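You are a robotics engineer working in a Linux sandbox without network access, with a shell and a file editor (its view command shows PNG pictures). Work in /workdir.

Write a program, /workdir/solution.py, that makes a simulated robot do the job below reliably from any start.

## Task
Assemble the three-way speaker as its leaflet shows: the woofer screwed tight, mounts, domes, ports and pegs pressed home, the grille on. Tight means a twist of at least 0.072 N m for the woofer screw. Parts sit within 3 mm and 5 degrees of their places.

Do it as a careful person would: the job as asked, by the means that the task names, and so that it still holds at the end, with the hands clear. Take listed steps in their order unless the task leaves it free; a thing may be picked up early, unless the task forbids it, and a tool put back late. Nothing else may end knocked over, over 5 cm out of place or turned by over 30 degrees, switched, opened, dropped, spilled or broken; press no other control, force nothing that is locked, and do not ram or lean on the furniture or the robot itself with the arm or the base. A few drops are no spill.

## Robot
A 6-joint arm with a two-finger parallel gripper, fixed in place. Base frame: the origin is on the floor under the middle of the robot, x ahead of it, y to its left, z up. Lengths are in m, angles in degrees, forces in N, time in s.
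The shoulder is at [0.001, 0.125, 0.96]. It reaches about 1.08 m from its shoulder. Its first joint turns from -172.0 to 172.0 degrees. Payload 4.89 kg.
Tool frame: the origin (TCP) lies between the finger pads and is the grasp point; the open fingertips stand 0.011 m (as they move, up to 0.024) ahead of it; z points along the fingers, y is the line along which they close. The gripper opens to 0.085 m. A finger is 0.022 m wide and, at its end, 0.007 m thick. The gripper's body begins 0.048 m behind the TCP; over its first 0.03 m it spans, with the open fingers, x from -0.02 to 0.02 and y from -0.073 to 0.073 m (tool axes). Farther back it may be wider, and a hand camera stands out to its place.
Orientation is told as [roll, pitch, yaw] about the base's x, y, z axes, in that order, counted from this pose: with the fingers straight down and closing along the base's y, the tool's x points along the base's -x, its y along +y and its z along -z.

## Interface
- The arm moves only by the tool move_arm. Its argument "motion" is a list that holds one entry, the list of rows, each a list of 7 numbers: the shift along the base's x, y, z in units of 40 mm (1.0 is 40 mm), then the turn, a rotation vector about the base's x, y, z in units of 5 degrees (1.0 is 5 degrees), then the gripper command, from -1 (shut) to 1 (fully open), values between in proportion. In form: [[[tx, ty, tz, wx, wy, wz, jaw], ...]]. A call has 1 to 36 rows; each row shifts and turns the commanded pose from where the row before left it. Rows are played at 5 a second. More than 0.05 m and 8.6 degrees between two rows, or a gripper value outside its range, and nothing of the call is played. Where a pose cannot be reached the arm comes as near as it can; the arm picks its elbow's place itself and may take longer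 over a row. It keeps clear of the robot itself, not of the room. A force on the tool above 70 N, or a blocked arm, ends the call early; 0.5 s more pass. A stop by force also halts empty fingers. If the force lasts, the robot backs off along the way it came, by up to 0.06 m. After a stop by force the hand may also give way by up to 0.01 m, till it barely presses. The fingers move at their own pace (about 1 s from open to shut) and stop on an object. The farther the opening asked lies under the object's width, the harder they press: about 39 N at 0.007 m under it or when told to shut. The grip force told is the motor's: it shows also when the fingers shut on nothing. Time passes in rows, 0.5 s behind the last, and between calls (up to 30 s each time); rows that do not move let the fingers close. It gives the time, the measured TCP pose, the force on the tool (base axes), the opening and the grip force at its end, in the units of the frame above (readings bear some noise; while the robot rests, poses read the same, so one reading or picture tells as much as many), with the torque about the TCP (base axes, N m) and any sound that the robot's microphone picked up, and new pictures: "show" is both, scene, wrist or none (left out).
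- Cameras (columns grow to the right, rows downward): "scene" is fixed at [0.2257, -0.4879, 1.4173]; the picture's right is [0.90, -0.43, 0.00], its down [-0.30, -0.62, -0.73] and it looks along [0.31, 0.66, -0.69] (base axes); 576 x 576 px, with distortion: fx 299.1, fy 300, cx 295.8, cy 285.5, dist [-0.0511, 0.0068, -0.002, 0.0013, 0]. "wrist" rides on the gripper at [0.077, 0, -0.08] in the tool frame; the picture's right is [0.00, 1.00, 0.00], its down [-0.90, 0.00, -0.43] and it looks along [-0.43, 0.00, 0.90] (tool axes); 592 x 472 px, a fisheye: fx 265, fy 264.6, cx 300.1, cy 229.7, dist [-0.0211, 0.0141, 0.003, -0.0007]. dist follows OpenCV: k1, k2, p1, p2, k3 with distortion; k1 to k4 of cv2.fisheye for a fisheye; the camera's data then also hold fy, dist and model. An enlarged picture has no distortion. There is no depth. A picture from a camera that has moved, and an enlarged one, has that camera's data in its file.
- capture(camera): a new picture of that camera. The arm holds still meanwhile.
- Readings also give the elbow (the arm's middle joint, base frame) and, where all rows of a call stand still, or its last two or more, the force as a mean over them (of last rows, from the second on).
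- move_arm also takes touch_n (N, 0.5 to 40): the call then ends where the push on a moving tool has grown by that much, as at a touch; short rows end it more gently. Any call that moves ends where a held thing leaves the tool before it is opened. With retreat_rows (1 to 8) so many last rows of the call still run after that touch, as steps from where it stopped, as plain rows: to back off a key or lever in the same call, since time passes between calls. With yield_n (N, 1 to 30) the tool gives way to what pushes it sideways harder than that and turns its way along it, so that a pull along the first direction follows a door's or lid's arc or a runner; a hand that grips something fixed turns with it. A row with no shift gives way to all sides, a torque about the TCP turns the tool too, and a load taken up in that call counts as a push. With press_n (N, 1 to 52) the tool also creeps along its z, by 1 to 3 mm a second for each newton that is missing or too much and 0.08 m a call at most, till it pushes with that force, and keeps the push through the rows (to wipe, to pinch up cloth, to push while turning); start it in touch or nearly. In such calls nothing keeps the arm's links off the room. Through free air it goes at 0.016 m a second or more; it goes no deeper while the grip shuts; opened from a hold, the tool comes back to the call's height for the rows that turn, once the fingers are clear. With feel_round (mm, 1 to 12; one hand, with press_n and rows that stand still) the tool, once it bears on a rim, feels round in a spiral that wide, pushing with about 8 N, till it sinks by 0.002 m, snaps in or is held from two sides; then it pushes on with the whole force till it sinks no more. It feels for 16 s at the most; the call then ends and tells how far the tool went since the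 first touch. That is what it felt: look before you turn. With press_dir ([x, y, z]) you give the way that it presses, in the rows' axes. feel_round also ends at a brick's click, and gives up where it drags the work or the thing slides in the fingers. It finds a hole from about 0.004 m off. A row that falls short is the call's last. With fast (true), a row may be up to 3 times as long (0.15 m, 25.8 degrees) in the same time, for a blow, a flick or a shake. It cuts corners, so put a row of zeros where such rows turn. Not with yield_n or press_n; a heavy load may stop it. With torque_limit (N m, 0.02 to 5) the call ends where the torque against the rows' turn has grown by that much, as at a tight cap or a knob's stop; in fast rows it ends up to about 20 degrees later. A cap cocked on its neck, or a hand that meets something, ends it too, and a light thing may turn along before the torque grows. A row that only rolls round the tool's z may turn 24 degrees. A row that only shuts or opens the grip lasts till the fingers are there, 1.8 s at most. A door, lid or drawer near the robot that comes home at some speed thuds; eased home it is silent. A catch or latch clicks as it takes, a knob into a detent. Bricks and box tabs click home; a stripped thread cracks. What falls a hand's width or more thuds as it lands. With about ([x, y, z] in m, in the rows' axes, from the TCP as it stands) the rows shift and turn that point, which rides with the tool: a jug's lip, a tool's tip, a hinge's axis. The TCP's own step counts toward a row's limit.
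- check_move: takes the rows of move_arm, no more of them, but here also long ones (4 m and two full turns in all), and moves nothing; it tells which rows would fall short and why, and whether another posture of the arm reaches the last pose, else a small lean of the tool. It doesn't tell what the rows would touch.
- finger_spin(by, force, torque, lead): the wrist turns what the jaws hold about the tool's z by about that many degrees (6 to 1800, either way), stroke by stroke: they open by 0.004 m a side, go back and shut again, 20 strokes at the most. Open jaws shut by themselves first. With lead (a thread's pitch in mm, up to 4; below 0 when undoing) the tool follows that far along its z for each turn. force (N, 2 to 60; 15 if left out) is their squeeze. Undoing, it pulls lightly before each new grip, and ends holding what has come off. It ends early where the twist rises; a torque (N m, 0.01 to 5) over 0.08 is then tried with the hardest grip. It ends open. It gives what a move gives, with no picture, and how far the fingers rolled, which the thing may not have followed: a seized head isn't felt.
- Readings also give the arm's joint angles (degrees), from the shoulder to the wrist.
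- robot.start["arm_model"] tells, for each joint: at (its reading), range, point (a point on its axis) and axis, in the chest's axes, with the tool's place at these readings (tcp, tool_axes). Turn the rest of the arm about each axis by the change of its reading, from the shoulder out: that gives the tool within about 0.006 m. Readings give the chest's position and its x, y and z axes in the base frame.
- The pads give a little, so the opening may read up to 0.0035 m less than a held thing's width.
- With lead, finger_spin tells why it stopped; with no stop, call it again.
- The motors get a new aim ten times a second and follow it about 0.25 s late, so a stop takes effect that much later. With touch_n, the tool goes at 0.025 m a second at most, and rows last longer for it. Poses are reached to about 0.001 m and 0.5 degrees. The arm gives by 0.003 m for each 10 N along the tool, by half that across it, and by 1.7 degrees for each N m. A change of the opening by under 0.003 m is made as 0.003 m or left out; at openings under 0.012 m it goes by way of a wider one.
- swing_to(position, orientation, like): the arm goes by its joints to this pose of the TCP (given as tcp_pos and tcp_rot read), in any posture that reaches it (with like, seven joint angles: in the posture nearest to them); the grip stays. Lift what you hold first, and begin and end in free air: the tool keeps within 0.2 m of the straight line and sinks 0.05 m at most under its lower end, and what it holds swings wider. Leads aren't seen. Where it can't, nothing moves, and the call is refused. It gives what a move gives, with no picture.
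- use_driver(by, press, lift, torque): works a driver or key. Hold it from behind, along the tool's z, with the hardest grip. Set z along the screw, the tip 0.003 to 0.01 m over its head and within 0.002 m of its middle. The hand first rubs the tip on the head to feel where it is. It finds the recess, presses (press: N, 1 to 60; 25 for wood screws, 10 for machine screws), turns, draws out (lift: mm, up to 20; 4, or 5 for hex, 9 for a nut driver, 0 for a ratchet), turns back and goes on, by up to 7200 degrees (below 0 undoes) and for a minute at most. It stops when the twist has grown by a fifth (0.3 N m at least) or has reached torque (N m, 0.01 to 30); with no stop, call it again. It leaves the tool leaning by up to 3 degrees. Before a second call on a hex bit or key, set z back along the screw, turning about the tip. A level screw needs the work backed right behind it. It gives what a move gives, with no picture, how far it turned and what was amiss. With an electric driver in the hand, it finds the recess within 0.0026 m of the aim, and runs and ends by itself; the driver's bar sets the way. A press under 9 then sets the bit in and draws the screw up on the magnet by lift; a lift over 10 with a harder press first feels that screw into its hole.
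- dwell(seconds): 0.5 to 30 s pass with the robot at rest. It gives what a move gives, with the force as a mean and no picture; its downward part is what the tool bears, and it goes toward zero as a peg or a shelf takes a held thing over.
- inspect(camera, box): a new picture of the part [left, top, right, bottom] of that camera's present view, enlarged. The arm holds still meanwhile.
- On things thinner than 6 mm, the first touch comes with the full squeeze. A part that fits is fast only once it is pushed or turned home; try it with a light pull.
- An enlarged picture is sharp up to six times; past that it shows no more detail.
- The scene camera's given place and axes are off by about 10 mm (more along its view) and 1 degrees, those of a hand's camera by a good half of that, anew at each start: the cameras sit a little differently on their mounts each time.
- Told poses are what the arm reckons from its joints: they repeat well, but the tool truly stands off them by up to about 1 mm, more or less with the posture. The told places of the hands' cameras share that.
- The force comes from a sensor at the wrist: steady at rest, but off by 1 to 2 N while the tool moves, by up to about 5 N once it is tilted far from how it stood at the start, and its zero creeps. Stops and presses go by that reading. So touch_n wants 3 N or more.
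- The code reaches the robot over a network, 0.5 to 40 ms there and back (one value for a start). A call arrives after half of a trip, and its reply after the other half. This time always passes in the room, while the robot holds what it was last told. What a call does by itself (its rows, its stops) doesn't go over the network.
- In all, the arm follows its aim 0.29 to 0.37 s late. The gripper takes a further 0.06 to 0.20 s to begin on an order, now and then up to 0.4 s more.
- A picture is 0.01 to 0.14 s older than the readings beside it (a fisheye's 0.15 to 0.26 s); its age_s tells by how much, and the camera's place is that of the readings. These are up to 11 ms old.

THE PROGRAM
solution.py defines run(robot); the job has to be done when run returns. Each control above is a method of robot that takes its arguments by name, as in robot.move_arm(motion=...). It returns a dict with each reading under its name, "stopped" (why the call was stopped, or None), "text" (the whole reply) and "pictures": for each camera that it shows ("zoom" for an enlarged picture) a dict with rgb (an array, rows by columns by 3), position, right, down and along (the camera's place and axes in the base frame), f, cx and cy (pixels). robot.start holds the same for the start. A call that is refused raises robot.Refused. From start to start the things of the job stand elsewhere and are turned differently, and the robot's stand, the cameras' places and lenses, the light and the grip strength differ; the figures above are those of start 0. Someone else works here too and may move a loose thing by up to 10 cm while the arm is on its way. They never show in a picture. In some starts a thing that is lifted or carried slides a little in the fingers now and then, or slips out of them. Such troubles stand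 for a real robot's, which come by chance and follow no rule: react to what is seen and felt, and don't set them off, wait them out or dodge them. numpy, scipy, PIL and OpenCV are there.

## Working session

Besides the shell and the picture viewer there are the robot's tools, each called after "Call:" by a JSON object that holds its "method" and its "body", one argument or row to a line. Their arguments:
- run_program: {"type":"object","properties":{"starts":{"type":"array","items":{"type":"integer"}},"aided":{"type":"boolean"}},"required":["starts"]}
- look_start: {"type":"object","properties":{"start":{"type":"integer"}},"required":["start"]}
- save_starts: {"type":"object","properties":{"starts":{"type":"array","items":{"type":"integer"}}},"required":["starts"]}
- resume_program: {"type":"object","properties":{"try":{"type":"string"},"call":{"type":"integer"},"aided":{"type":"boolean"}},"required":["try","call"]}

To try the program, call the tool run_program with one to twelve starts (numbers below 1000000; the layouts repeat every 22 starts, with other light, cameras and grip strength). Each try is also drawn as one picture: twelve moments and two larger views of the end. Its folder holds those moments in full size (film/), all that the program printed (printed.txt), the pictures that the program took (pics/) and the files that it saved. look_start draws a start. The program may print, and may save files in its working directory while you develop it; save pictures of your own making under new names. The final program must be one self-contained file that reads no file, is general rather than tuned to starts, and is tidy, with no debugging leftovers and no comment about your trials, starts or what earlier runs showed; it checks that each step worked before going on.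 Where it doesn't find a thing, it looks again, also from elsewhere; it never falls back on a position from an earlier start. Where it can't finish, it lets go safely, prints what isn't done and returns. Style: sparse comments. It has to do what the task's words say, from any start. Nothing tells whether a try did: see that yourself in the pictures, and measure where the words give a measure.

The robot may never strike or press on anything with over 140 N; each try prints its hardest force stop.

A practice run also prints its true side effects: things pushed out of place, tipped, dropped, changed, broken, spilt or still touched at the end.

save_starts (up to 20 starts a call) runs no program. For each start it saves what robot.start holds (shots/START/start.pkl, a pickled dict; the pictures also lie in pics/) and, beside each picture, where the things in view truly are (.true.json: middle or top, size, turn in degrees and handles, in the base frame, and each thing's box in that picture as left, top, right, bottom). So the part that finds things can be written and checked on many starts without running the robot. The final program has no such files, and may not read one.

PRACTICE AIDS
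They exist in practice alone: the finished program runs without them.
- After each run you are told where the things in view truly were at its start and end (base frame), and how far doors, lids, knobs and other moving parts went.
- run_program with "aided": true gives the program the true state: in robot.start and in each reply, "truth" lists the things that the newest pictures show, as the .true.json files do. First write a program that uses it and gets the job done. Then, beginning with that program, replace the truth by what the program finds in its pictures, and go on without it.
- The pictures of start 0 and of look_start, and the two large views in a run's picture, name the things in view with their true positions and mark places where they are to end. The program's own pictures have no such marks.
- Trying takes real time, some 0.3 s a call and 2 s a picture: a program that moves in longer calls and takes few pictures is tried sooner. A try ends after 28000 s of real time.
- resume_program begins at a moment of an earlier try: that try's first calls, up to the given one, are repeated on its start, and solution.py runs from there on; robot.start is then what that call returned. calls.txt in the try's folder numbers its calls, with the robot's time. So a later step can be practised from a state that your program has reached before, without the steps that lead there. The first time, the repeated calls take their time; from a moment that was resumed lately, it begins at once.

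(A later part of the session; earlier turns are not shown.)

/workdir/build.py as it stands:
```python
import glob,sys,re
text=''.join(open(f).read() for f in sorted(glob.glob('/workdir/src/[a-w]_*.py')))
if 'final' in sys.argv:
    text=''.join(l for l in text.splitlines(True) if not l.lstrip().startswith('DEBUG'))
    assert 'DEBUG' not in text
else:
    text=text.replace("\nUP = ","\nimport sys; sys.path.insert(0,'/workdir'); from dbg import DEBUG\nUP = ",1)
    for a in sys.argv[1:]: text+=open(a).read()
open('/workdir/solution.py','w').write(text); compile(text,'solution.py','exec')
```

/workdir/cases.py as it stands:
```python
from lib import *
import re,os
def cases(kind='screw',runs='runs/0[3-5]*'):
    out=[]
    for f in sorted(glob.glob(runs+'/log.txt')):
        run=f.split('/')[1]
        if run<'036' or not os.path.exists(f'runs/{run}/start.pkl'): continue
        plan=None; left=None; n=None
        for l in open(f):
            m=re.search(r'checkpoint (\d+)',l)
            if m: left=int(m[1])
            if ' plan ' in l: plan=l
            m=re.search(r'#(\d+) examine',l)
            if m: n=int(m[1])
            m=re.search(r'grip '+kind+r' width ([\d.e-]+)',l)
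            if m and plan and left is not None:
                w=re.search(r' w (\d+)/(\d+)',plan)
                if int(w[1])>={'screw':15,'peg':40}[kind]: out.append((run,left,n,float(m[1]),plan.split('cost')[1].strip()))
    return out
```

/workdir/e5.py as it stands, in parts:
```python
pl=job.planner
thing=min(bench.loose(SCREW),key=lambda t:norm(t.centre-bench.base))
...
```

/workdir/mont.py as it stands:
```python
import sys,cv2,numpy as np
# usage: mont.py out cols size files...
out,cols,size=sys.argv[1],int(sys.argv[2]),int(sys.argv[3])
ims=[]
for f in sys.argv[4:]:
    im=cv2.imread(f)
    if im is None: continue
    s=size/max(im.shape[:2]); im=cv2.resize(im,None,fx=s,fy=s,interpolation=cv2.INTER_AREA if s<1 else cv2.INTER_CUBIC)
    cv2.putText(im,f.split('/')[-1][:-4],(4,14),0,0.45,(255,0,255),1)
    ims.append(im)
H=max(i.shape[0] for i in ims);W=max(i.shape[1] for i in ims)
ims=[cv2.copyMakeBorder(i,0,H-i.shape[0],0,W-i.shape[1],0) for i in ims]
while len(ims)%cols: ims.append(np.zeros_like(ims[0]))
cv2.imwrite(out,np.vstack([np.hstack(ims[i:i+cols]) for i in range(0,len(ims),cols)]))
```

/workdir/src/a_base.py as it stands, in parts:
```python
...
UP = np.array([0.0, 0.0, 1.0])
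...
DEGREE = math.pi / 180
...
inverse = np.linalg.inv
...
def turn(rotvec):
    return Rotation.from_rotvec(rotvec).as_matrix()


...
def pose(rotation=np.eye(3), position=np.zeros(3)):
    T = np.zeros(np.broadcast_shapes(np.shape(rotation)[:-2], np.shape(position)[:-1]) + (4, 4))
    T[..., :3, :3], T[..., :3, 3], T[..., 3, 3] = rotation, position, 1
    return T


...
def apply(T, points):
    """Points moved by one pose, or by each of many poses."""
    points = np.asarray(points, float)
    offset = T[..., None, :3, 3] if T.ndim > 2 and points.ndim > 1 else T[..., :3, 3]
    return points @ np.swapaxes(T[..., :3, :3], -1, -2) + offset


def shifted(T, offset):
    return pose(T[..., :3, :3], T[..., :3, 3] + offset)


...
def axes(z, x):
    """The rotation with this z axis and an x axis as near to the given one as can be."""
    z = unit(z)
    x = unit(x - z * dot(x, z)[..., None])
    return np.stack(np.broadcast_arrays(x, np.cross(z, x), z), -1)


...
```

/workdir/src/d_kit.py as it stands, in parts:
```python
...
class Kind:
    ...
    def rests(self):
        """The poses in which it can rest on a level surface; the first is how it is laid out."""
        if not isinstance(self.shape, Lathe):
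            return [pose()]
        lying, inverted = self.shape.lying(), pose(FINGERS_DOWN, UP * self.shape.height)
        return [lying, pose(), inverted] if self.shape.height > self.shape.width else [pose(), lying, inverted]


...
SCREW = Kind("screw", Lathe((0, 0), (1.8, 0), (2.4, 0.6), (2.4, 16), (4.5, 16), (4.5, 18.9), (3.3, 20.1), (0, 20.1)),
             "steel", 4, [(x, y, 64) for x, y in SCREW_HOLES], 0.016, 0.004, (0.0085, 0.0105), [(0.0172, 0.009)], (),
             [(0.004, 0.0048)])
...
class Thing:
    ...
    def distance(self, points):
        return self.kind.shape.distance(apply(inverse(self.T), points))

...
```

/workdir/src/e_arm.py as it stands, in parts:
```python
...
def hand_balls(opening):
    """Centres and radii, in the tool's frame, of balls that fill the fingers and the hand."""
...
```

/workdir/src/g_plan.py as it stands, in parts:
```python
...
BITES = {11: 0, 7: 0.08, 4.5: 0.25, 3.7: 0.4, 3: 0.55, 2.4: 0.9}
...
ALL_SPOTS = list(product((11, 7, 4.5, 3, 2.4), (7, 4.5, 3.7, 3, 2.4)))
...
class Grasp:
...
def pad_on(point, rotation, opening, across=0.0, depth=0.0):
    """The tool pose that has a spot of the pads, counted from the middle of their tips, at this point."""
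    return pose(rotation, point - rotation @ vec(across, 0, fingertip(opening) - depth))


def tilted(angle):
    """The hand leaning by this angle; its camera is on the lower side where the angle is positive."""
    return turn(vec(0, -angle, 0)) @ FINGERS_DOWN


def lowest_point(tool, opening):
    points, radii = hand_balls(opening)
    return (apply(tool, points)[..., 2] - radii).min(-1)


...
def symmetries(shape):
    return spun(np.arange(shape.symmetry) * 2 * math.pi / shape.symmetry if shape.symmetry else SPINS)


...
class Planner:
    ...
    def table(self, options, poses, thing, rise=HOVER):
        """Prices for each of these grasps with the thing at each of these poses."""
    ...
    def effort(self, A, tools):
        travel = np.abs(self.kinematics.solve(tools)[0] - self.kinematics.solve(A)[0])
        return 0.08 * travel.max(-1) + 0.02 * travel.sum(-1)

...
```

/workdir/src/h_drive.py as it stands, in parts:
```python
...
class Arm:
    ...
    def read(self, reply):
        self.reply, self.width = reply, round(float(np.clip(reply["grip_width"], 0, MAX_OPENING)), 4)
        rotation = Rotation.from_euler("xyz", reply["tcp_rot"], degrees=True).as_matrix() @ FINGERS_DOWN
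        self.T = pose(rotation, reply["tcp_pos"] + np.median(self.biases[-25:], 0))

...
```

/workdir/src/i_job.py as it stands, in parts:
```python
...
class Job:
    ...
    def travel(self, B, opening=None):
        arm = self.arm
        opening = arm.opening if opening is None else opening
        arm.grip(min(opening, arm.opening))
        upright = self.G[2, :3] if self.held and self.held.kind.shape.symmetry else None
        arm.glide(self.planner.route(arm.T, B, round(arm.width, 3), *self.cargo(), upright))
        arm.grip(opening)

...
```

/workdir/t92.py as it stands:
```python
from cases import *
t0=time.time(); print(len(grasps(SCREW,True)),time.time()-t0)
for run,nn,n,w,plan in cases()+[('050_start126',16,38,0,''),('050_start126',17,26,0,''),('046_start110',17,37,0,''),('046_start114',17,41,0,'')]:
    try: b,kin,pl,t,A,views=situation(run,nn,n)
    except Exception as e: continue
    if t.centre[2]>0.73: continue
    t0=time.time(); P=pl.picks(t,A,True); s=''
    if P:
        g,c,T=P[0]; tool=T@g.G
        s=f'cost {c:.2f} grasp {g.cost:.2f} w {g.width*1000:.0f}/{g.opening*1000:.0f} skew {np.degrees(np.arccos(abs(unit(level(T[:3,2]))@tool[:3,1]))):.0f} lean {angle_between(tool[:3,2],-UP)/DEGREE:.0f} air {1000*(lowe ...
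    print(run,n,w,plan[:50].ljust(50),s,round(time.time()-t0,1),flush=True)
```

```bash
cd /workdir; export OMP_NUM_THREADS=1 OPENBLAS_NUM_THREADS=1; grep -n "squared" src/*.py; cat t91.py; cat e5.py; time python3 t92.py
```

```text
src/g_plan.py:24:    def squared(self, shape, width):
src/i_job.py:354:            grasp = grasp.squared(thing.kind.shape, arm.width)
from cases import *
shape=SCREW.shape; rest=SCREW.rests[0]
def family(skew,roll):
    found=[]
    for side,s,r,tilt,slack in product((0,180),{skew,-skew},{roll,-roll},np.arange(-7,8)*7.5,(0.011,)):
        R=rest[:3,:3].T@turn(UP*(side+s)*DEGREE)@turn(vec(r*DEGREE,0,0))@tilted(tilt*DEGREE)
        point=UP*0.0174; width=0.009
        for (edge,depth),sd in product(ALL_SPOTS,(1,-1)):
            G=pad_on(point,R,width,sd*(11-edge)/1000,depth/1000)
            for extra in (0,0.008,0.016):
                opening=round(width+slack+extra,4); P,rad=hand_balls(opening)
                if (shape.distance(apply(G,P[:60]))-rad[:60]).min()>0.0012 and (shape.distance(apply(G,P[:60]*(1,-1,1)))-rad[:60]).min()>0.0012:
                    g=Grasp(G,width,opening,BITES[edge]+BITES[depth]+0.7*(slack<0.01)); g.info=(tilt,sd*(11-edge),depth,opening*1000,np.round(apply(inverse(G),[UP*0.0174,UP*0.003])[:,[0,2]]*1000-(0,24.3),1).tolist()); found.append(g); break
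    return found
fams={k:family(*k) for k in [(30,0),(45,0),(60,0)]}
for run,nn,n,w,plan in cases()+[('050_start126',16,38,0,'lean 99>'),('050_start126',17,26,0,'lean 99>'),('046_start110',17,37,0,'lean 99>'),('046_start114',17,41,0,'lean 99>')]:
    if int(re.search(r'lean (\d+)>',plan)[1])<15: continue
    try: b,kin,pl,t,A,views=situation(run,nn,n)
    except Exception as e: continue
    if t.centre[2]>0.73: continue
    T=pose(axes(t.T[:3,2],-UP),t.T[:3,3]); R0=T[:3,:3]@rest[:3,:3].T
    Ts=T@symmetries(shape); T=Ts[np.argmax([(X[:3,:3]@rest[:3,:3].T)[2,2] for X in Ts])]
    print(run,n,w,plan[:52])
    for k,opts in fams.items():
        c=pl.table(opts,T[None],t)[:,0]+[g.cost for g in opts]
        if np.isfinite(c.min()): print('      ',k[0],f'{c.min():5.2f}',opts[c.argmin()].info)
pl=job.planner
thing=min(bench.loose(SCREW),key=lambda t:norm(t.centre-bench.base))
seat=np.array(SCREW.seats[2])/1000
target=job.pick(thing,seat,0.6); job.put_down(target)
home=thing.centre
def relocate():
    job.face(thing.centre,0.2,0.04)
    ok=False
    try:
        job.examine(thing); thing.views=[]
    except Trouble:
        bench.things.append(thing); thing.views=[]
        DEBUG('verify',job.verify(thing)); thing.views=[]
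def trial(skew,tilt,depth=0.003):
    shape=SCREW.shape; rest=SCREW.rests[0]
    T=pose(axes(thing.T[:3,2],-UP),thing.T[:3,3]); Ts=T@symmetries(shape); T=Ts[np.argmax([(X[:3,:3]@rest[:3,:3].T)[2,2] for X in Ts])]
    opts=[]
    for side,s,t in product((0,180),(skew,-skew),(tilt,-tilt)):
        R=rest[:3,:3].T@turn(UP*(side+s)*DEGREE)@tilted(t*DEGREE); c=R[:,1]
        low,high=(sg*(shape.profile@(norm(c[:2]),sg*c[2])).max()/1000 for sg in (-1,1))
        point=shape.middle+c*((low+high)/2-shape.middle@c)
        across=np.sign(t)*0.0001*abs(t)*2
        tool=T@pad_on(point,R,high-low,across,depth); op=round(float(high-low)+0.011,4)
        tool=shifted(tool,UP*(bench.top+0.0005-lowest_point(tool,round(float(high-low),4))))
        opts.append((tool,pl.prices(tool[None],[op],[thing],True)[0]+pl.effort(arm.T,tool[None])[0],op,high-low))
    tool,cost,op,w=min(opts,key=second)
    job.travel(shifted(tool,UP*0.04),op)
    left=arm.lower(shifted(tool,-UP*0.0012),4); arm.grip(0.0); w1=arm.width
    try:
        arm.shift(UP*0.05); arm.shift(vec(0.06,0,0)); arm.shift(vec(-0.06,0,0)); w2=arm.width
        cv2.imwrite(f'h{skew}_{tilt}_{len(arm.biases)}.jpg',arm.zoom(apply(arm.T,vec(0,0,0.021)),0.025).rgb[...,::-1])
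        arm.lower(tool,4)
    except Trouble as e: w2=str(e)
    arm.grip(op); arm.shift(UP*0.05)
    before=thing.T; c0=thing.centre
    if w1<w-0.003:
        x=unit(np.cross(tool[:3,1],UP)); x*=np.sign(x@thing.T[:3,2]); thing.T=swivelled(thing.T,align(level(thing.T[:3,2]),x),thing.centre)
    pred=thing.T; relocate()
    DEBUG('TRIAL',skew,tilt,'w',round(w*1000,1),'->',w1,w2,'left',left*1000,'moved',(thing.centre-c0)*1000,'turned',angle_between(before[:3,2],thing.T[:3,2])/DEGREE,'off pred',angle_between(pred[:3,2],thing.T[:3,2])/DEGREE)
relocate()
for skew,tilt in [(30,0),(45,0),(60,0),(30,0),(45,0),(60,0),(15,0),(30,15),(45,15),(60,15),(45,25),(75,0),(45,8),(30,8)]:
    trial(skew,tilt)
20260 1.1745731830596924
036_start42 24 0.0201 4.34/7.15 grasp 2.03 w 21/32 lean 45>30 r 0.87>0.7 cost 4.20 grasp 2.05 w 21/32 skew 9 lean 45 air -0.2 1.0
036_start42 25 0.0204 2.06/5.86 grasp 1.50 w 21/32 lean 22>37 r 0.79>0.8 cost 1.64 grasp 1.50 w 21/32 skew 0 lean 23 air -0.3 1.2
036_start42 35 0.0204 1.79/6.34 grasp 1.50 w 21/32 lean 15>15 r 0.79>0.7 cost 1.03 grasp 0.93 w 18/29 skew 45 lean 8 air -0.2 1.0
036_start43 27 0.0 2.39/5.88 grasp 1.85 w 21/32 lean 45>15 r 0.87>0.7 cost 2.36 grasp 1.85 w 21/32 skew nan lean 45 air -0.2 1.1
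036_start43 29 0.02 2.77/6.08 grasp 2.20 w 21/32 lean 45>15 r 0.88>0.7 cost 2.37 grasp 1.85 w 21/32 skew 2 lean 45 air -0.2 1.0
036_start43 41 0.0205 1.59/5.38 grasp 1.30 w 21/32 lean 7>7 r 0.65>0.75  cost 1.08 grasp 1.05 w 21/32 skew 2 lean 0 air -0.1 1.2
036_start60 38 0.004 2.59/4.76 grasp 1.68 w 21/32 lean 7>45 r 0.61>0.66 cost 0.87 grasp 0.78 w 18/29 skew 45 lean 7 air 0.0 1.2
036_start60 45 0.0208 2.92/5.15 grasp 2.03 w 21/32 lean 38>10 r 0.90>0.7 cost 3.01 grasp 2.05 w 21/32 skew 9 lean 38 air -0.1 0.9
037_start30 32 0.0 2.79/5.59 grasp 2.03 w 21/32 lean 38>9 r 1.02>0.82 cost 2.57 grasp 2.05 w 21/32 skew 9 lean 38 air -0.1 0.7
037_start30 34 0.004 2.67/5.13 grasp 1.85 w 21/32 lean 37>8 r 1.03>0.82 cost 2.38 grasp 1.85 w 21/32 skew 0 lean 38 air -0.1 0.7
037_start50 37 0.0201 0.82/3.32 grasp 0.80 w 21/32 lean 0>0 r 0.69>0.61  cost 0.41 grasp 0.25 w 9/20 skew 90 lean 0 air 0.1 1.5
038_start33 30 0.0 1.30/4.39 grasp 1.03 w 21/32 lean 7>7 r 0.80>0.79  cost 1.26 grasp 1.20 w 21/32 skew 4 lean 7 air -0.2 1.0
038_start33 32 0.0207 2.43/4.71 grasp 1.89 w 21/32 lean 23>9 r 0.73>0.79 cost 2.09 grasp 1.95 w 21/32 skew 17 lean 23 air -0.3 1.1
038_start35 25 0.0201 1.33/3.75 grasp 1.03 w 21/32 lean 7>7 r 0.85>0.61  cost 1.06 grasp 1.03 w 21/32 skew 0 lean 7 air -0.2 1.0
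038_start35 36 0.0204 0.82/3.60 grasp 0.80 w 21/32 lean 0>0 r 0.77>0.61  cost 0.81 grasp 0.80 w 21/32 skew nan lean 0 air -0.0 1.2
038_start40 32 0.0208 1.80/3.93 grasp 1.53 w 21/32 lean 0>0 r 0.80>0.65  cost 1.55 grasp 1.25 w 21/32 skew 9 lean 0 air -0.0 1.0
043_start101 25 0.0 3.06/5.62 grasp 1.82 w 20/31 lean 8>8 r 0.85>0.62  cost 2.40 grasp 1.03 w 21/32 skew 0 lean 8 air -0.2 1.0
043_start101 32 0.0204 0.97/4.54 grasp 0.80 w 21/32 lean 0>0 r 0.78>0.62  cost 0.81 grasp 0.80 w 21/32 skew nan lean 0 air -0.0 1.1
043_start50 30 0.0041 3.17/5.51 grasp 1.89 w 21/32 lean 15>15 r 0.72>0.6 cost 2.74 grasp 1.40 w 21/32 skew 9 lean 7 air 0.1 1.1
044_start101 22 0.02 1.57/3.85 grasp 1.30 w 21/32 lean 7>7 r 0.85>0.62  cost 1.34 grasp 1.30 w 21/32 skew 2 lean 8 air -0.3 0.9
044_start101 30 0.0204 0.81/4.05 grasp 0.80 w 21/32 lean 0>0 r 0.75>0.62  cost 0.81 grasp 0.80 w 21/32 skew nan lean 0 air -0.0 1.2
044_start24 39 0.0203 0.98/4.76 grasp 0.88 w 21/32 lean 0>0 r 0.75>0.85  cost 0.81 grasp 0.80 w 21/32 skew 0 lean 0 air -0.0 1.2
044_start33 42 0.0201 1.06/4.27 grasp 1.03 w 21/32 lean 7>7 r 0.81>0.79  cost 1.06 grasp 1.03 w 21/32 skew 2 lean 7 air -0.3 1.1
046_start110 13 0.0209 2.35/4.09 grasp 1.68 w 21/32 lean 23>8 r 0.95>0.73 cost 1.65 grasp 0.95 w 9/20 skew 90 lean 45 air -0.1 0.7
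046_start111 38 0.0041 3.10/6.15 grasp 1.89 w 21/32 lean 22>9 r 0.93>0.74 cost 2.93 grasp 1.95 w 21/32 skew 17 lean 22 air -0.3 0.8
046_start113 33 0.0206 3.24/4.39 grasp 1.39 w 21/32 lean 0>0 r 0.71>0.66  cost 3.38 grasp 1.45 w 21/32 skew 17 lean 0 air -0.0 1.2
046_start114 25 0.0205 0.92/4.04 grasp 0.80 w 21/32 lean 0>0 r 0.68>0.58  cost 0.85 grasp 0.80 w 21/32 skew 2 lean 0 air -0.1 1.3
046_start114 28 0.0205 1.10/5.02 grasp 1.03 w 21/32 lean 7>7 r 0.87>0.75  cost 1.05 grasp 1.03 w 21/32 skew 0 lean 7 air -0.2 1.0
046_start114 33 0.004 2.50/5.81 grasp 1.64 w 21/32 lean 7>8 r 0.87>0.75  cost 2.30 grasp 1.70 w 21/32 skew 17 lean 7 air -0.2 1.0
046_start118 25 0.02 2.77/4.50 grasp 1.85 w 21/32 lean 37>8 r 1.02>0.66 cost 2.58 grasp 2.05 w 21/32 skew 9 lean 38 air -0.1 0.6
050_start126 24 0.0 2.93/4.26 grasp 2.03 w 21/32 lean 38>9 r 0.90>0.66 cost 2.89 grasp 1.85 w 21/32 skew 2 lean 37 air -0.1 0.9
050_start126 30 0.0075 2.55/4.01 grasp 1.82 w 20/31 lean 8>8 r 0.61>0.66  cost 1.03 grasp 0.78 w 18/29 skew 45 lean 0 air -0.0 1.2
050_start130 22 0.0 1.78/3.70 grasp 1.55 w 21/32 lean 15>2 r 0.79>0.74 cost 1.38 grasp 0.93 w 18/29 skew 45 lean 7 air -0.2 1.0
050_start130 24 0.0199 1.74/3.90 grasp 1.50 w 21/32 lean 15>0 r 0.78>0.73 cost 1.57 grasp 1.50 w 21/32 skew nan lean 15 air -0.0 1.0
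050_start130 30 0.0204 4.30/5.06 grasp 2.03 w 21/32 lean 45>4 r 0.88>0.74 cost 4.38 grasp 2.05 w 21/32 skew 9 lean 45 air -0.2 0.9
050_start131 25 0.0039 2.75/5.20 grasp 1.85 w 21/32 lean 45>1 r 0.87>0.67 cost 2.36 grasp 1.85 w 21/32 skew nan lean 45 air -0.2 1.0
050_start131 33 0.0203 1.15/4.16 grasp 1.05 w 21/32 lean 0>0 r 0.65>0.67  cost 1.07 grasp 1.05 w 21/32 skew nan lean 0 air -0.0 1.2
050_start126 38 0                                                     1.0
050_start126 26 0                                                     1.0
046_start110 37 0                                                     1.1
046_start114 41 0                                                     0.7/workdir/t92.py:10: RuntimeWarning: invalid value encountered in arccos
  s=f'cost {c:.2f} grasp {g.cost:.2f} w {g.width*1000:.0f}/{g.opening*1000:.0f} skew {np.degrees(np.arccos(abs(unit(level(T[:3,2]))@tool[:3,1]))):.0f} lean {angle_between(tool[:3,2],-UP)/DEGREE:.0f} air {1000*(lowest_point(tool,g.width)-b.top):.1f}'

real	0m49.846s
user	0m45.940s
sys	0m3.812s
```

```bash
cd /workdir; python3 - <<'EOF'
t=open('e5.py').read()
i=t.index('def trial'); j=t.index("    job.travel(shifted(tool,UP*0.04),op)")
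new='''shape=SCREW.shape; rest=SCREW.rests[0]
def family(skew,tilt0):
    found=[]
    for side,s,tilt in product((0,180),(skew,-skew),(tilt0,-tilt0)):
        R=rest[:3,:3].T@turn(UP*(side+s)*DEGREE)@tilted(tilt*DEGREE)
        for (edge,depth),sd in product(ALL_SPOTS,(1,-1)):
            G=pad_on(UP*0.0174,R,0.009,sd*(11-edge)/1000,depth/1000)
            for extra in (0,0.008,0.016):
                opening=round(0.02+extra,4); P,rad=hand_balls(opening)
                if (shape.distance(apply(G,P[:60]))-rad[:60]).min()>0.0012 and (shape.distance(apply(G,P[:60]*(1,-1,1)))-rad[:60]).min()>0.0012:
                    g=Grasp(G,0.009,opening,BITES[edge]+BITES[depth]); g.info=(side,s,tilt,sd*(11-edge),depth,opening*1000,np.round(apply(inverse(G),[UP*0.0174,UP*0.003])[:,[0,2]]*1000-(0,24.3),1).tolist()); found.append(g); break
    return found
def trial(skew,tilt):
    T=pose(axes(thing.T[:3,2],-UP),thing.T[:3,3]); Ts=T@symmetries(shape); T=Ts[np.argmax([(X[:3,:3]@rest[:3,:3].T)[2,2] for X in Ts])]
    opts=family(skew,tilt); c=pl.table(opts,T[None],thing)[:,0]+[g.cost for g in opts]+pl.effort(arm.T,T@np.array([g.G for g in opts]))
    if not np.isfinite(c.min()): DEBUG('TRIAL none',skew,tilt); return
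    g=opts[c.argmin()]; tool,op,w=T@g.G,g.opening,0.02
    DEBUG('TRIAL opt',g.info,'air',1000*(lowest_point(tool,op)-bench.top))
'''
t=t[:i]+new+t[j:]
t=t[:t.index('for skew,tilt in [')]+'''for skew,tilt in [(45,37.5),(60,37.5),(45,45),(60,45),(45,30),(60,30),(30,45),(60,37.5),(45,37.5),(70,37.5),(60,45),(70,45)]:
    trial(skew,tilt)
'''
open('e6.py','w').write(t)
EOF
python3 resume.py 050_start126 17 : e6.py
```

```text
['127 234.8 s move_arm', '128 234.8 s inspect', '129 234.8 s inspect'] 234.8
```

Call:
{"method": "resume_program", "body": {
  "try": "050_start126",
  "call": 129
}}

```text
start 126: the program crashed; ended at 247 s after 4 calls; force stops 0; side effects: none; picture: runs/052_start126/film.png
truly, at the start (base frame, m): three-way cabinet middle [0.495, -0.566, 0.758], turned -135.0 degrees; square woofer middle [0.411, -0.795, 0.753], turned 27.0 degrees; slatted grille middle [0.804, -0.41, 0.725], turned -158.0 degrees; woofer screw middle [0.277, -0.61, 0.723], turned -143.0 degrees; woofer screw middle [0.325, -0.639, 0.723], turned 171.0 degrees; woofer screw middle [0.336, -0.857, 0.723], turned -66.0 degrees; midrange mount middle [0.647, -0.613, 0.74], turned -106.0 degrees; dome midrange middle [0.285, -0.744, 0.739], turned 6.0 degrees; tweeter mount middle [0.438, -0.389, 0.735], turned -33.0 degrees; dome tweeter middle [0.061, -0.698, 0.734], turned 117.0 degrees; bass port middle [0.305, -0.487, 0.736], turned 71.0 degrees; bass port middle [0.387, -0.506, 0.736], turned -126.0 degrees; grille peg middle [0.732, -0.496, 0.736], turned 14.0 degrees; grille peg middle [0.736, -0.4, 0.736], turned -163.0 degrees; grille peg middle [0.836, -0.364, 0.727], turned 107.0 degrees; grille peg middle [0.467, -0.28, 0.727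], turned -17.0 degrees
truly, at the end (base frame, m): three-way cabinet middle [0.494, -0.566, 0.758], turned -135.0 degrees; square woofer middle [0.538, -0.522, 0.785], turned 45.0 degrees; slatted grille middle [0.804, -0.41, 0.725], turned -158.0 degrees; woofer screw middle [0.538, -0.574, 0.799], turned -110.0 degrees; woofer screw middle [0.59, -0.522, 0.799], turned 23.0 degrees; midrange mount middle [0.647, -0.613, 0.74], turned -106.0 degrees; dome midrange middle [0.285, -0.744, 0.739], turned 6.0 degrees; tweeter mount middle [0.393, -0.351, 0.735], turned -31.0 degrees; dome tweeter middle [0.061, -0.698, 0.734], turned 117.0 degrees; bass port middle [0.305, -0.487, 0.736], turned 71.0 degrees; bass port middle [0.387, -0.506, 0.736], turned -126.0 degrees; grille peg middle [0.732, -0.496, 0.736], turned 14.0 degrees; grille peg middle [0.736, -0.4, 0.736], turned -163.0 degrees; grille peg middle [0.836, -0.364, 0.727], turned 107.0 degrees; grille peg middle [0.467, -0.28, 0.727], turned -17.0 degrees; peg block middle [0.573, -0.247, 0.73], turned -135.0 degrees
Traceback (most recent call last):
  File "solution.py", line 2373, in run
    if os.path.exists('/workdir/e6.py'): exec(open('/workdir/e6.py').read(),dict(globals(),job=job,arm=arm,bench=b,robot=robot)); return
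                                         ~~~~^^^^^^^^^^^^^^^^^^^^^^^^^^^^^^^^^^^^^^^^^^^^^^^^^^^^^^^^^^^^^^^^^^^^^^^^^^^^^^^^^^^
  File "<string>", line 4, in <module>
  File "solution.py", line 2056, in pick
    self.examine(thing)
    ~~~~~~~~~~~~^^^^^^^
  File "solution.py", line 1935, in examine
    raise Trouble(f"the {thing.kind.name} is not where it was")
<run_path>.Trouble: the screw is not where it was
```

```bash
cd /workdir; cat runs/052_start126/log.txt | cut -c1-220; head -20 runs/051_start126/log.txt | cut -c1-220; head -5 runs/051_start126/calls.txt; tail -5 runs/052_start126/calls.txt
```

```text
 235.9     7 plan screw direct False cost 1.37/3.34 grasp 0.78 w 18/29 lean 0>0 r 0.61>0.66 z 722.6
 246.6    16    #1 examine screw q 0 d [0. 0. 0.] rot [0. 0. 0.]
 235.9   140 plan screw direct False cost 2.64/4.06 grasp 1.82 w 20/31 lean 8>8 r 0.61>0.66 z 722.6
 247.1   147    #1 examine screw q 0.46 d [-0.27  1.8   0.  ] rot [ 0.  -0.   0.6]
 251.5   149    move {'touch_n': 4} | stopped in row 10: touch |  F [1.0, 0.0, 0.7] err [-0.85  0.04  1.28]
 253.2   150 grip screw width 0.0043 miss [ 0.59 -0.7   0.7 ] left 1.282 air 0.7721
 261.6   157    move {'touch_n': 4} | stopped in row 5: touch |  F [0.5, -0.1, 1.0] err [-0.02 -0.17  6.22]
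 268.3   162    #2 examine screw q 0.35 d [5.03 5.74 0.  ] rot [-0.   0.  21.7]
 290.9   179    #3 examine screw q 0.44 d [0.73 2.71 0.  ] rot [-0.    0.   -4.14]
 290.9   179 TRIAL 30 0 w 15.1 -> 0.0093 0.0093 left 0 moved [0.73 2.71 0.  ] turned 25.62 off pred 4.101
 313.9   193    #4 examine screw q 0.36 d [-0.23  1.14  0.  ] rot [-0.   -0.   -1.52]
 313.9   193 TRIAL 45 0 w 17.7 -> 0.0087 0.0087 left 0 moved [-0.23  1.14  0.  ] turned 43.06 off pred 1.501
 321.3   197    move {'touch_n': 4} | stopped in row 9: touch |  F [0.4, -0.3, 1.6] err [-0.15  0.56  0.23]
 336.8   210    #5 examine screw q 0.41 d [-2.07 -3.82  0.  ] rot [ 0.   -0.   -7.03]
 336.8   210 TRIAL 60 0 w 19.9 -> 0.0087 0.0087 left 0.2314 moved [-2.07 -3.82  0.  ] turned 66.33 off pred 6.967
 343.8   213    move {'touch_n': 4} | stopped in row 9: touch |  F [0.2, 0.0, 1.2] err [-0.3   0.17  0.61]
 358.9   224    #6 examine screw q 0.41 d [-0.11 -0.15  0.  ] rot [ 0.   -0.    8.55]
 358.9   224 TRIAL 30 0 w 15.1 -> 0.0093 0.0093 left 0.6084 moved [-0.11 -0.15  0.  ] turned 21.25 off pred 8.473
 380.9   238    #7 examine screw q 0.44 d [-2.89  2.64  0.  ] rot [-0.  -0.   6.1]
 380.9   238 TRIAL 45 0 w 17.7 -> 0.0087 0.0087 left 0 moved [-2.89  2.64  0.  ] turned 38.52 off pred 6.047
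 389.1   243    move {'touch_n': 4} | stopped in row 9: touch |  F [0.0, -0.3, 1.1] err [0.5  0.23 0.23]
 404.6   256    #8 examine screw q 0.36 d [6.04 5.19 0.  ] rot [-0.  -0.   4.5]
1 0.0 s capture
2 3.4 s inspect
3 7.3 s move_arm
4 7.3 s capture
5 7.3 s inspect
129 234.8 s inspect
130 235.9 s dwell
131 245.4 s move_arm
132 246.6 s move_arm
133 246.7 s inspect
```

```bash
cd /workdir; ls runs/052_start126 runs/052_start126/pics | head -30; python3 mont.py v/m.jpg 2 500 runs/052_start126/f*1*.jpg runs/051_start126/f001* 2>&1 | tail -1
```

```text
runs/052_start126:
calls.txt
f001.jpg
f001.pkl
film
film.png
log.txt
moves.pkl
pics
printed.txt
solution.py
start.pkl

runs/052_start126/pics:
155_zoom.json
155_zoom.png
159_zoom.json
159_zoom.png
```

```bash
cd /workdir; python3 mont.py v/m.jpg 3 450 runs/052_start126/f001.jpg runs/052_start126/pics/159_zoom.png runs/051_start126/f001.jpg; cat src/f_bench.py
```

```text
# ---------------------------------------------------------------- what is on the bench

def grid(xs, ys, zs):
    return np.stack(np.meshgrid(xs, ys, zs, indexing="ij"), -1)


@cache
def templates(kind, rest):
    """The cell size, the height of the outline, and (yaw, kernel) of a kind seen from above."""
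    shape, T = kind.shape, kind.rests[rest]
    lying = abs(T[2, 2]) < 0.7
    cell, margin = np.clip(shape.radius / 12, 0.001, 0.004), max(0.003, 0.1 * min(shape.width, 0.1))
    span = np.arange(-int((shape.radius + margin) / cell), int((shape.radius + margin) / cell) + 1) * cell
    skin, middle = apply(T, shape.skin), apply(T, shape.middle)
    spread = norm(skin[:, :2] - middle[:2])
    height = middle[2] if lying else skin[spread > 0.85 * spread.max(), 2].max()
    period, steps = (2 * math.pi, 20) if lying else (2 * math.pi / max(shape.symmetry, 1), 1)
    if shape.symmetry:
        steps = int(period * shape.radius / 0.018) + 1
    levels = np.linspace(0, 2 * middle[2], 13) if isinstance(shape, Lathe) else [height - 0.001]
    points, kernels = grid(span, span, levels), []
    for yaw in np.arange(steps) * period / steps:
        distance = shape.distance(apply(inverse(spun(yaw) @ shifted(T, -level(middle))), points)).min(-1)
        inside, around = distance <= 0.0002, (distance > cell / 2) & (distance < margin + cell / 2)
        kernels.append((yaw, (inside / inside.sum() - around / around.sum()).astype(np.float32)))
    return cell, height, kernels


def landing(eye, points, height):
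    """Where the lines of sight through these points meet a level plane."""
    return eye + (points - eye) * ((eye[2] - height) / np.maximum(eye[2] - points[..., 2:], 1e-6))


def sightings(kind, rest, view, support, overhang=None):
    """(pose, score) of the places where a picture looks like this kind resting on the support."""
    cell, height, kernels = templates(kind, rest)
    below = view.eye[2] - support(view.eye[None])[0]
    middle = view.eye + view.camera[:3, 2] * below / max(-view.camera[2, 2], 0.4)
    extent = min(400 * view.pixel_size(middle), 0.8)
    span = np.linspace(-extent, extent, 40)
    coarse = grid(middle[0] + span, middle[1] + span, middle[2:]).reshape(-1, 3)
    coarse = coarse[view.sees(coarse)]
    if not len(coarse):
        return []
    low, high = coarse.min(0) - kind.shape.radius, coarse.max(0) + kind.shape.radius
    spots = grid(np.arange(low[0], high[0], cell), np.arange(low[1], high[1], cell), [0.0])[:, :, 0]
    spots[..., 2] = support(spots)
    image = view.shows(kind.colour, spots + UP * height)
    if image.sum() < 0.3 * (kernels[0][1] > 0).sum():
        return []
    floor = image * overhang(view, spots + UP * height) if overhang else 0 * image
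    scores = np.array([cv2.filter2D(image - floor, -1, kernel, borderType=cv2.BORDER_CONSTANT)
                       + (0.55 * cv2.filter2D(floor, -1, np.maximum(kernel, 0)) if floor.any() else 0)
                       for _, kernel in kernels])
    best, which = scores.max(0), scores.argmax(0)
    size = len(kernels[0][1]) // 3 | 1
    peaks = np.argwhere((best >= ndimage.maximum_filter(best, size))
                        & (best > np.maximum(ndimage.minimum_filter(best, size) + 0.01, 0.15)))
    T = shifted(kind.rests[rest], -level(apply(kind.rests[rest], kind.shape.middle)))
    return [(spun(kernels[which[i, j]][0], spots[i, j]) @ T, best[i, j]) for i, j in peaks]


def cabinet_poses(view):
    """(pose, quality) of what may be the cabinet, at whatever height the bench is, best first."""
    seen = [entry for height in np.arange(0.6, 0.9, 0.03)
            for entry in sightings(CABINET, 0, view, lambda spots: np.full(spots.shape[:-1], height))]
    fits = [fit(CABINET.shape, T @ spun(half_turn), [view], on_plane(0.01, 0.05, 0.02))
            for T, _ in sorted(seen, key=second, reverse=True)[:8] for half_turn in (0, math.pi)]
    return sorted(fits, key=second, reverse=True)


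def share_of(material, points, views):
    return float(np.median([view.shows(material, points).sum() / max(view.sees(points).sum(), 1) for view in views]))


def match_colour(thing, views, twists):
    """The pose near the thing's own at which the most of it has its colour in all the pictures."""
    arms, random = thing.skin[::len(thing.skin) // 80 + 1] - thing.centre, np.random.default_rng(0)
    states = np.zeros((1, len(twists)))
    for scatter in (1, 0.5, 0.25, 0.12):
        states = np.repeat(states, 600 // len(states), 0)
        states = states + scatter * random.normal(size=states.shape)
        moves = states @ twists
        points = apply(pose(turn(moves[:, 3:]), thing.centre + moves[:, :3]), arms)
        score = sum(np.where(view.sees(points), view.shows(thing.kind.colour, points), 0.7).mean(1) for view in views)
        states = states[np.argsort(0.004 * dot(states, states) - score)[:15]]
    return twisted(thing.T, states[0] @ twists, thing.centre)


class Bench:
    """The bench top, the things on it that are recognised, and the space that the others may fill."""
    CELL, SPAN, TALLEST = 0.006, 0.78, 0.33
    ORIGIN = vec(-SPAN, -0.06, 0)

    def __init__(self, cabinet, base, views):
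        self.cabinet, self.things, self.base, self.top = cabinet, [cabinet], base, cabinet.T[2, 3]
        span = np.arange(-0.9, 0.9, 0.01)
        spots = grid(cabinet.T[0, 3] + span, cabinet.T[1, 3] + span, [self.top])[:, :, 0]
        votes = sum(view.shows("mat", spots) for view in views)
        labels, _ = ndimage.label(ndimage.binary_opening(votes > 1.5, np.ones((3, 3))))
        mat = spots[labels == np.bincount(labels[labels > 0]).argmax()]
        corners = cv2.boxPoints(cv2.minAreaRect(mat[:, :2].astype(np.float32)))
        along = max(corners[1] - corners[0], corners[2] - corners[1], key=norm)
        back = unit(vec(-along[1], along[0], 0))
        back *= np.sign(back @ (cabinet.centre - base))
        front, rear = np.percentile((mat - cabinet.T[:3, 3]) @ back, [0.1, 99.9])
        self.frame = pose(axes(UP, np.cross(back, UP)), cabinet.T[:3, 3] + back * front)
        self.depth = rear - front
        size = vec(self.SPAN, self.depth + 0.03, self.TALLEST + 0.06) - self.ORIGIN
        self.filled, self.field = np.zeros(np.ceil(size / self.CELL).astype(int), bool), None

    def centres(self, cells):
        """The places of cells of the clutter's grid, given by their flat indices."""
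        return apply(self.frame, self.ORIGIN + self.CELL * np.column_stack(np.unravel_index(cells, self.filled.shape)))

    def move_cabinet(self, T):
        change = T @ inverse(self.cabinet.T)
        for thing in self.things:
            if thing.seat is not None or thing is self.cabinet:
                thing.T = change @ thing.T

    def holds(self, points, margin=0.0):
        local = apply(inverse(self.frame), points)
        return (local[..., 1] > margin) & (local[..., 1] < self.depth - margin) & (np.abs(local[..., 0]) < self.SPAN)

    def overhang(self, view, points):
        """Which of the points are seen against the floor."""
        return apply(inverse(self.frame), landing(view.eye, points, self.top))[..., 1] < 0.003

    def spots(self, pitch, margin=0.0):
        """A grid over the bench top."""
        local = grid(np.arange(-self.SPAN, self.SPAN, pitch), np.arange(margin, self.depth - margin, pitch), [0.0])
        return apply(self.frame, local.reshape(-1, 3))

    def tiles(self):
        """The middles of patches that together cover the bench round the cabinet, in an order to visit them."""
        spots = self.spots(0.01)
        spots = spots[(norm(spots - self.cabinet.centre) < 0.6) & (norm(level(spots - self.base)) < 1.08)]
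        tiles, _ = kmeans2(spots, len(spots) // 500 + 1, 30, minit="++", seed=1)
        bearings = wrap(azimuth(tiles - self.base) - azimuth(self.cabinet.centre - self.base))
        return list(tiles[np.argsort(np.where(norm(level(tiles - self.base)) > 0.8, bearings, 9 - bearings))])

    def seated(self, kind):
        return [thing for thing in self.things if thing.kind is kind and thing.seat is not None]

    def loose(self, kind):
        return [thing for thing in self.things if thing.kind is kind and thing.seat is None]

    def board_under(self, points, skip=None):
        """The height of the bench, or of the board, under these points."""
        heights = np.full(points.shape[:-1], self.top)
        for thing in self.things:
            if isinstance(thing.kind.shape, Board) and thing is not skip:
                x, y, _ = np.moveaxis(np.abs(apply(inverse(thing.T), points)), -1, 0)
                over = (x < thing.kind.shape.half[0]) & (y < thing.kind.shape.half[1])
                heights[over] = np.maximum(heights[over], thing.T[2, 3] + thing.kind.shape.height)
        return heights

    def look_through(self, view, points, *images):
        """Which points are seen against the bench, which against the bare mat, and the images' values there."""
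        mat = cv2.erode((view.colour("mat") > 127).astype(np.uint8), np.ones((2, 2), np.uint8))
        layers = np.dstack([view.clear, mat, *images]).astype(np.float32)
        clear, mat, *values = lookup(layers, np.round(view.project(points))).T
        behind, seen = landing(view.eye, points, self.top), (clear > 0) & (points[:, 2] < view.eye[2])
        told = seen & (apply(inverse(self.frame), behind)[:, 1] > 0.015)
        return told, seen & (mat > 0) & self.holds(behind, -0.02), *values

    def carve(self, views):
        """Keeps as clutter the space through which no picture shows the mat or a recognised thing."""
        filled = np.zeros_like(self.filled)
        filled[..., :round(self.TALLEST / self.CELL)] = True
        balance = np.zeros(filled.shape, np.int8)
        for view in views:
            known = np.zeros(view.clear.shape, np.float32)
            for thing in sorted(self.things, key=lambda thing: thing.centre[2]):
                if view.sees(thing.skin).any():
                    view.cover(known, thing.skin, float(thing.skin[:, 2].max()))
            known = cv2.dilate(known, np.ones((5, 5), np.uint8))
            for cells in np.array_split(np.flatnonzero(filled), filled.sum() // 100000 + 1):
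                points = self.centres(cells)
                told, empty, height = self.look_through(view, points, known)
                balance.flat[cells] += np.where(height > 0, -1 * (points[:, 2] > height), 1).astype(np.int8) * told
                filled.flat[cells] = ~empty
        filled &= balance >= 2
        footprint = ndimage.binary_opening(filled[..., 1:3].all(-1), np.ones((2, 2)))
        labels, _ = ndimage.label(filled & ndimage.binary_dilation(footprint)[..., None])
        self.filled = (labels > 0) & np.isin(labels, labels[footprint, 1])
        self.measure_clutter()

    def trim(self, view):
        """Drops the clutter through which a picture shows the mat."""
        self.filled[self.filled.copy()] = ~self.look_through(view, self.centres(np.flatnonzero(self.filled)))[1]
        self.measure_clutter()

    def unclutter(self, things):
        """Drops the small heaps of clutter that have turned out to be these things."""
        labels, _ = ndimage.label(self.filled)
        spots = self.centres(np.flatnonzero(self.filled))
        away = np.min([norm(level(spots - thing.centre)) - thing.kind.shape.radius for thing in things], 0)
        self.filled &= np.isin(labels, labels[self.filled][away > 0.03])
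        self.measure_clutter()

    def measure_clutter(self):
        """Works out the distance to the clutter, and to the wall behind the bench, for every cell."""
        self.filled[:, int((self.depth - self.ORIGIN[1]) / self.CELL) + 1:] = True
        self.field = ((ndimage.distance_transform_edt(~self.filled) - 0.5) * self.CELL).astype(np.float32)

    def clearance(self, points, radii, skip=(), cap=0.02):
        """For each row of balls, the least gap to the clutter and the things; the bench top is left out."""
        index = (apply(inverse(self.frame), points).reshape(-1, 3) - self.ORIGIN) / self.CELL
        gaps = ndimage.map_coordinates(self.field, index.T, order=1, mode="nearest")
        radii = np.broadcast_to(radii, points.shape[:-1]).ravel()
        gaps = np.minimum(gaps + np.maximum(-index[:, 1], 0) * self.CELL - radii, cap)
        flat = points.reshape(-1, 3)
        low = np.flatnonzero(flat[:, 2] - radii < self.top + 0.14)
        spots, reach = flat[low].astype(np.float32), (radii[low] + cap).astype(np.float32)
        for thing in self.things:
            if thing not in skip:
                offsets = spots - thing.centre.astype(np.float32)
                near = low[np.einsum("ij,ij->i", offsets, offsets) < (reach + thing.kind.shape.radius) ** 2]
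                gaps[near] = np.minimum(gaps[near], thing.distance(flat[near]) - radii[near])
        return gaps.reshape(points.shape[:-1]).min(-1)

    def best_views(self, thing, views, count=3):
        others = [other for other in self.things if other is not thing]
        probes = thing.skin[::max(len(thing.kind.shape.skin) // 24, 1)]
        ranked = []
        for view in views:
            shown = view.sees(probes)
            for other in others if shown.any() else ():
                shown &= other.unhidden(probes + UP * 0.002, view.eye)
            if shown.mean() > 0.4:
                ranked.append((view.pixel_size(thing.centre) / shown.mean() ** 2, len(ranked), view))
        return [view for cost, _, view in sorted(ranked)[:count] if cost < 3 * min(ranked)[0]]

    def neighbours(self, thing, margin=0.0):
        return [other for other in self.things if other is not thing
                and norm(other.centre - thing.centre) < other.kind.shape.radius + thing.kind.shape.radius + margin]

    def perched(self, thing):
        return thing.lying and self.board_under(thing.skin, thing).max() > self.top + 0.005

    def refit(self, thing, views, slide, spin, afresh=False):
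        """Fits a resting thing to the pictures; gives its pose and the share of its outline that was found."""
        shape, starts, perched = thing.kind.shape, [thing.T], self.perched(thing)
        twists = on_plane(slide, spin if thing.lying or shape.symmetry else 1e-6, 1e-6)
        wider = on_plane(0.15 * shape.radius, 0.15, 1e-6)
        ray, across = unit(views[0].eye - thing.centre), unit(np.cross(UP, thing.T[:3, 2]))
        if perched:
            twists = np.vstack([twists, freedoms([ray * 0.0015], [across * 0.08])])
            wider = np.vstack([wider, freedoms([ray * 0.008], [across * 0.25])])
        elif afresh and shape.width > 0.02:
            twists = np.vstack([twists, freedoms([ray * 0.001])])
        if afresh and thing.lying:
            starts.append(match_colour(thing, views, wider))
            if perched:
                flat = align(thing.T[:3, 2], level(thing.T[:3, 2]) + UP * thing.kind.rests[0][2, 2])
                low = landing(views[0].eye, thing.centre, self.top + apply(thing.kind.rests[0], shape.middle)[2])
                starts.append(shifted(swivelled(thing.T, flat, thing.centre), low - thing.centre))
            for T in starts[:]:
                on_bench = apply(T, shape.skin)[:, 2].max() < self.top + shape.width + 0.002
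                end_for_end = turn(math.pi * (UP if on_bench else unit(UP - T[:3, 2] * T[2, 2])))
                starts.append(swivelled(T, end_for_end, apply(T, shape.middle)))
        T, quality = max((fit(shape, T, views, twists, self.neighbours(thing, 0.06)) for T in starts), key=second)
        sunk = max(self.top - apply(T, shape.skin)[:, 2].min(), 0) if perched else (thing.T - T)[2, 3]
        return shifted(T, ray * sunk / max(ray[2], 0.5)), quality

    def evidence(self, thing, views):
        """The share of a thing that stands out from what bears it, is not hidden, and has its colour."""
        points, shares = thing.skin[::len(thing.kind.shape.skin) // 100 + 1], []
        for view in views:
            shown = points[:, 2] > self.board_under(points, thing).min() + 0.0015
            for other in self.neighbours(thing):
                shown &= other.unhidden(points, view.eye)
            shares.append(np.mean(shown * view.shows(thing.kind.colour, points)))
        return np.median(shares)

    def settle(self, thing):
        """Brings a thing that is nearly in one of its rests right into it; tells whether it was."""
        axis, support = thing.T[:3, 2], self.board_under(thing.centre[None], thing)[0]
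        for rest in thing.kind.rests:
            way = unit(level(axis)) * norm(rest[:2, 2]) + UP * rest[2, 2]
            rise = support + apply(rest, thing.kind.shape.middle)[2] - thing.centre[2]
            if angle_between(axis, way) < 0.1 and abs(rise) < 0.002:
                thing.T = shifted(swivelled(thing.T, align(axis, way), thing.centre), UP * rise)
                return True
        return False

    def fit_anyhow(self, thing, views):
        """Finds how a thing lies, whichever way that is, in pictures from several sides; tells whether it is there."""
        kind, shape, others = thing.kind, thing.kind.shape, self.neighbours(thing, 0.06)
        swing, flips = (1.2, (0, math.pi)) if isinstance(shape, Lathe) else (0.15, (0,))
        twists = freedoms(np.eye(3) * min(0.3 * shape.radius, 0.012), np.eye(3) * min(0.3, 0.015 / shape.radius))
        spot = level(thing.centre) + UP * self.board_under(thing.centre[None], thing)[0]

        def refined(T, doubt, flip):
            T = swivelled(T, turn(flip * T[:3, 0]), apply(T, shape.middle))
            thing.T, quality = fit(shape, T, views, doubt * twists, others)
            quality *= 1 + self.settle(thing) * (0.3 if kind is SCREW and thing.lying else 0.1)
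            height, air = thing.skin[:, 2].min() - self.top, self.clearance(thing.skin, 0.0, [thing])
            borne = ramp(height, -0.004, -0.0015) * ramp(min(height, air), 0.009, 0.004)
            near = ramp(norm(level(thing.centre - spot)) - shape.radius, 0.025, 0.012)
            quality *= 0.4 + 0.6 * borne * near * (not self.overlaps(thing))
            return thing.T, quality * ramp(self.evidence(thing, views), 0.04, 0.16)

        turns = turn(swing * np.random.default_rng(0).normal(size=(14, 3)))
        starts = [thing.T] + [match_colour(Thing(kind, T), views, freedoms(np.eye(3) * 0.01, np.eye(3) * swing / 4))
                              for T in swivelled(thing.T, turns, thing.centre)]
        starts += [match_colour(Thing(kind, T), views, on_plane(0.01, 0.6, 1e-6)) for rest in kind.rests
                   for T in spun(SPINS[:12:6], spot) @ shifted(rest, -level(apply(rest, shape.middle)))]
        starts += [spun(azimuth(thing.T[:3, 0]), thing.centre - shape.middle - UP * depth)
                   for depth in np.linspace(0, kind.travel, 4)]
        fits = [refined(T, 0.6, flip) for T, flip in product(starts, flips)]
        for doubt in (1, 0.5, 0.2):
            fits += [refined(T, doubt, flip) for (T, _), flip in product(sorted(fits, key=second)[-5:], flips)]
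        thing.T, quality = max(fits, key=second)
        DEBUG.fit("anyhow", thing, thing.T, quality, views, "axis", thing.T[:3, 2], "at", apply(inverse(self.cabinet.T), thing.centre) * 1000, "evidence", self.evidence(thing, views), "mat", self.footing(thing, views))
        on_mat = kind is SCREW and thing.centre[2] < self.top + 0.015 and self.footing(thing, views) > 0.55
        return quality > (0.33 if on_mat else 0.5)

    def stands_in(self, thing, seat):
        """Whether a turned part stands well in this seat's hole."""
        T, kind = inverse(self.cabinet.T) @ thing.T, thing.kind
        astray = norm(apply(inverse(T), seat + UP * kind.travel)[:2])
        depth = seat[2] + kind.travel - T[2, 3]
        return isinstance(kind.shape, Lathe) and T[2, 2] > 0.98 and astray < 0.0025 and depth > kind.entry + 0.001

    def footing(self, thing, views):
        """How much of what surrounds a thing is the mat or a board."""
        around = thing.centre + 1.15 * thing.kind.shape.radius * heading(np.arange(0, 6.28, 0.2))
        on_board = np.mean(self.board_under(around, thing) > self.top + 0.005)
        return max(share_of("mat", around, views), on_board * self.perched(thing))

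    def overlaps(self, thing):
        return any((other.distance(thing.skin) < (0.0003 if other.kind is thing.kind else -0.002)).mean() > 0.12
                   or norm(other.centre - thing.centre) < 0.006 for other in self.neighbours(thing))

    def in_line(self, thing, view):
        """Whether a picture shows a known thing of the same kind just there."""
        ray = unit(thing.centre - view.eye)
        return any(norm(np.cross(other.centre - view.eye, ray)) < 0.4 * thing.kind.shape.radius
                   for other in self.things if other.kind is thing.kind)

    def explained(self, thing, view):
        """Whether the line of sight to a thing meets a known turned part that could be taken for it."""
        line = thing.centre + unit(view.eye - thing.centre) * np.arange(-0.06, 0.06, 0.002)[:, None]
        return any(other.distance(line).min() < 0.003 for other in self.neighbours(thing, 0.06)
                   if isinstance(other.kind.shape, Lathe) and (other.kind is PEG) == (thing.kind is PEG)
                   and (other.seat is None or other.kind is thing.kind))

    def missing(self, kind):
        return kind.count - sum(thing.kind is kind for thing in self.things)

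    def glimpses(self, kind, rests, views, least):
        """(pose, score, view) where the pictures look like a kind in one of these rests, likeliest first."""
        return sorted(((T, score, view) for view in views if (view.fisheye is None) == (kind.shape.width < 0.03)
                       for rest in rests for T, score in sightings(kind, rest, view, self.board_under, self.overhang)
                       if score > least), key=second, reverse=True)

    def matches(self, kind, views):
        """(thing, score) for the places where the pictures show a kind resting as it is laid out."""
        small, radius = kind.shape.width < 0.03, kind.shape.radius
        least_quality, least_footing = (0.18, 0.55) if kind is SCREW else (0.42, 0.1)
        least_likeness = 0.65 if isinstance(kind.shape, Lathe) and not small else 0.3
        tried, budget = [], 2 * self.missing(kind) + 5
        for T, score, view in self.glimpses(kind, [0], views, 0.3):
            thing = Thing(kind, T)
            if (any(norm(thing.centre - centre) < 0.7 * radius for centre in tried)
                    or not self.holds(thing.centre, -0.01) or self.footing(thing, [view]) < least_footing
                    or self.overlaps(thing)):
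                continue
            shown = [view] + [other for other in self.best_views(thing, views) if other is not view][:2]
            slide, spin = 0.0008 + 0.03 * radius, min(0.1, 0.005 / radius)
            thing.T, quality = self.refit(thing, shown, slide, spin)
            if thing.lying and quality > 0.12 and share_of(kind.colour, thing.skin, shown) > 0.2:
                thing.T, quality = self.refit(thing, shown, slide, spin, afresh=True)
            footing, remote = self.footing(thing, shown), max(norm(thing.centre - self.cabinet.centre) - 0.5, 0)
            likeness = share_of(kind.colour, thing.skin, shown)
            DEBUG.detail(kind.name, thing.centre, round(score, 2), round(quality, 2), round(footing, 2), round(likeness, 2))
            if (quality > least_quality and footing > least_footing and likeness > least_likeness
                    and not self.in_line(thing, view)):
                yield thing, score + quality - (1 - footing) * (kind is SCREW) - 2 * remote
            tried.append(thing.centre)
            budget -= 1
            if not budget:
                return

    def suspects(self, kind, views):
        """(thing, score) where the pictures show a kind's colour and no known thing accounts for it."""
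        for T, score, view in self.glimpses(kind, range(len(kind.rests)), views, 0.15):
            thing = Thing(kind, T)
            rise = self.board_under(thing.centre[None])[0] - self.top
            if ((rise > 0 or self.footing(thing, [view]) > 0.3) and self.holds(thing.centre, -0.01)
                    and not self.in_line(thing, view) and not self.explained(thing, view)):
                yield thing, score * (1.8 if kind is SCREW and rise > 0.05 else 1)

    def detect(self, kinds, views):
        """Adds the best matches of these kinds to the things, as far as any are missing."""
        found = [entry for kind in kinds if self.missing(kind) for entry in self.matches(kind, views)]
        for thing, _ in sorted(found, key=second, reverse=True):
            if self.missing(thing.kind) and not self.overlaps(thing):
                self.things.append(thing)
```

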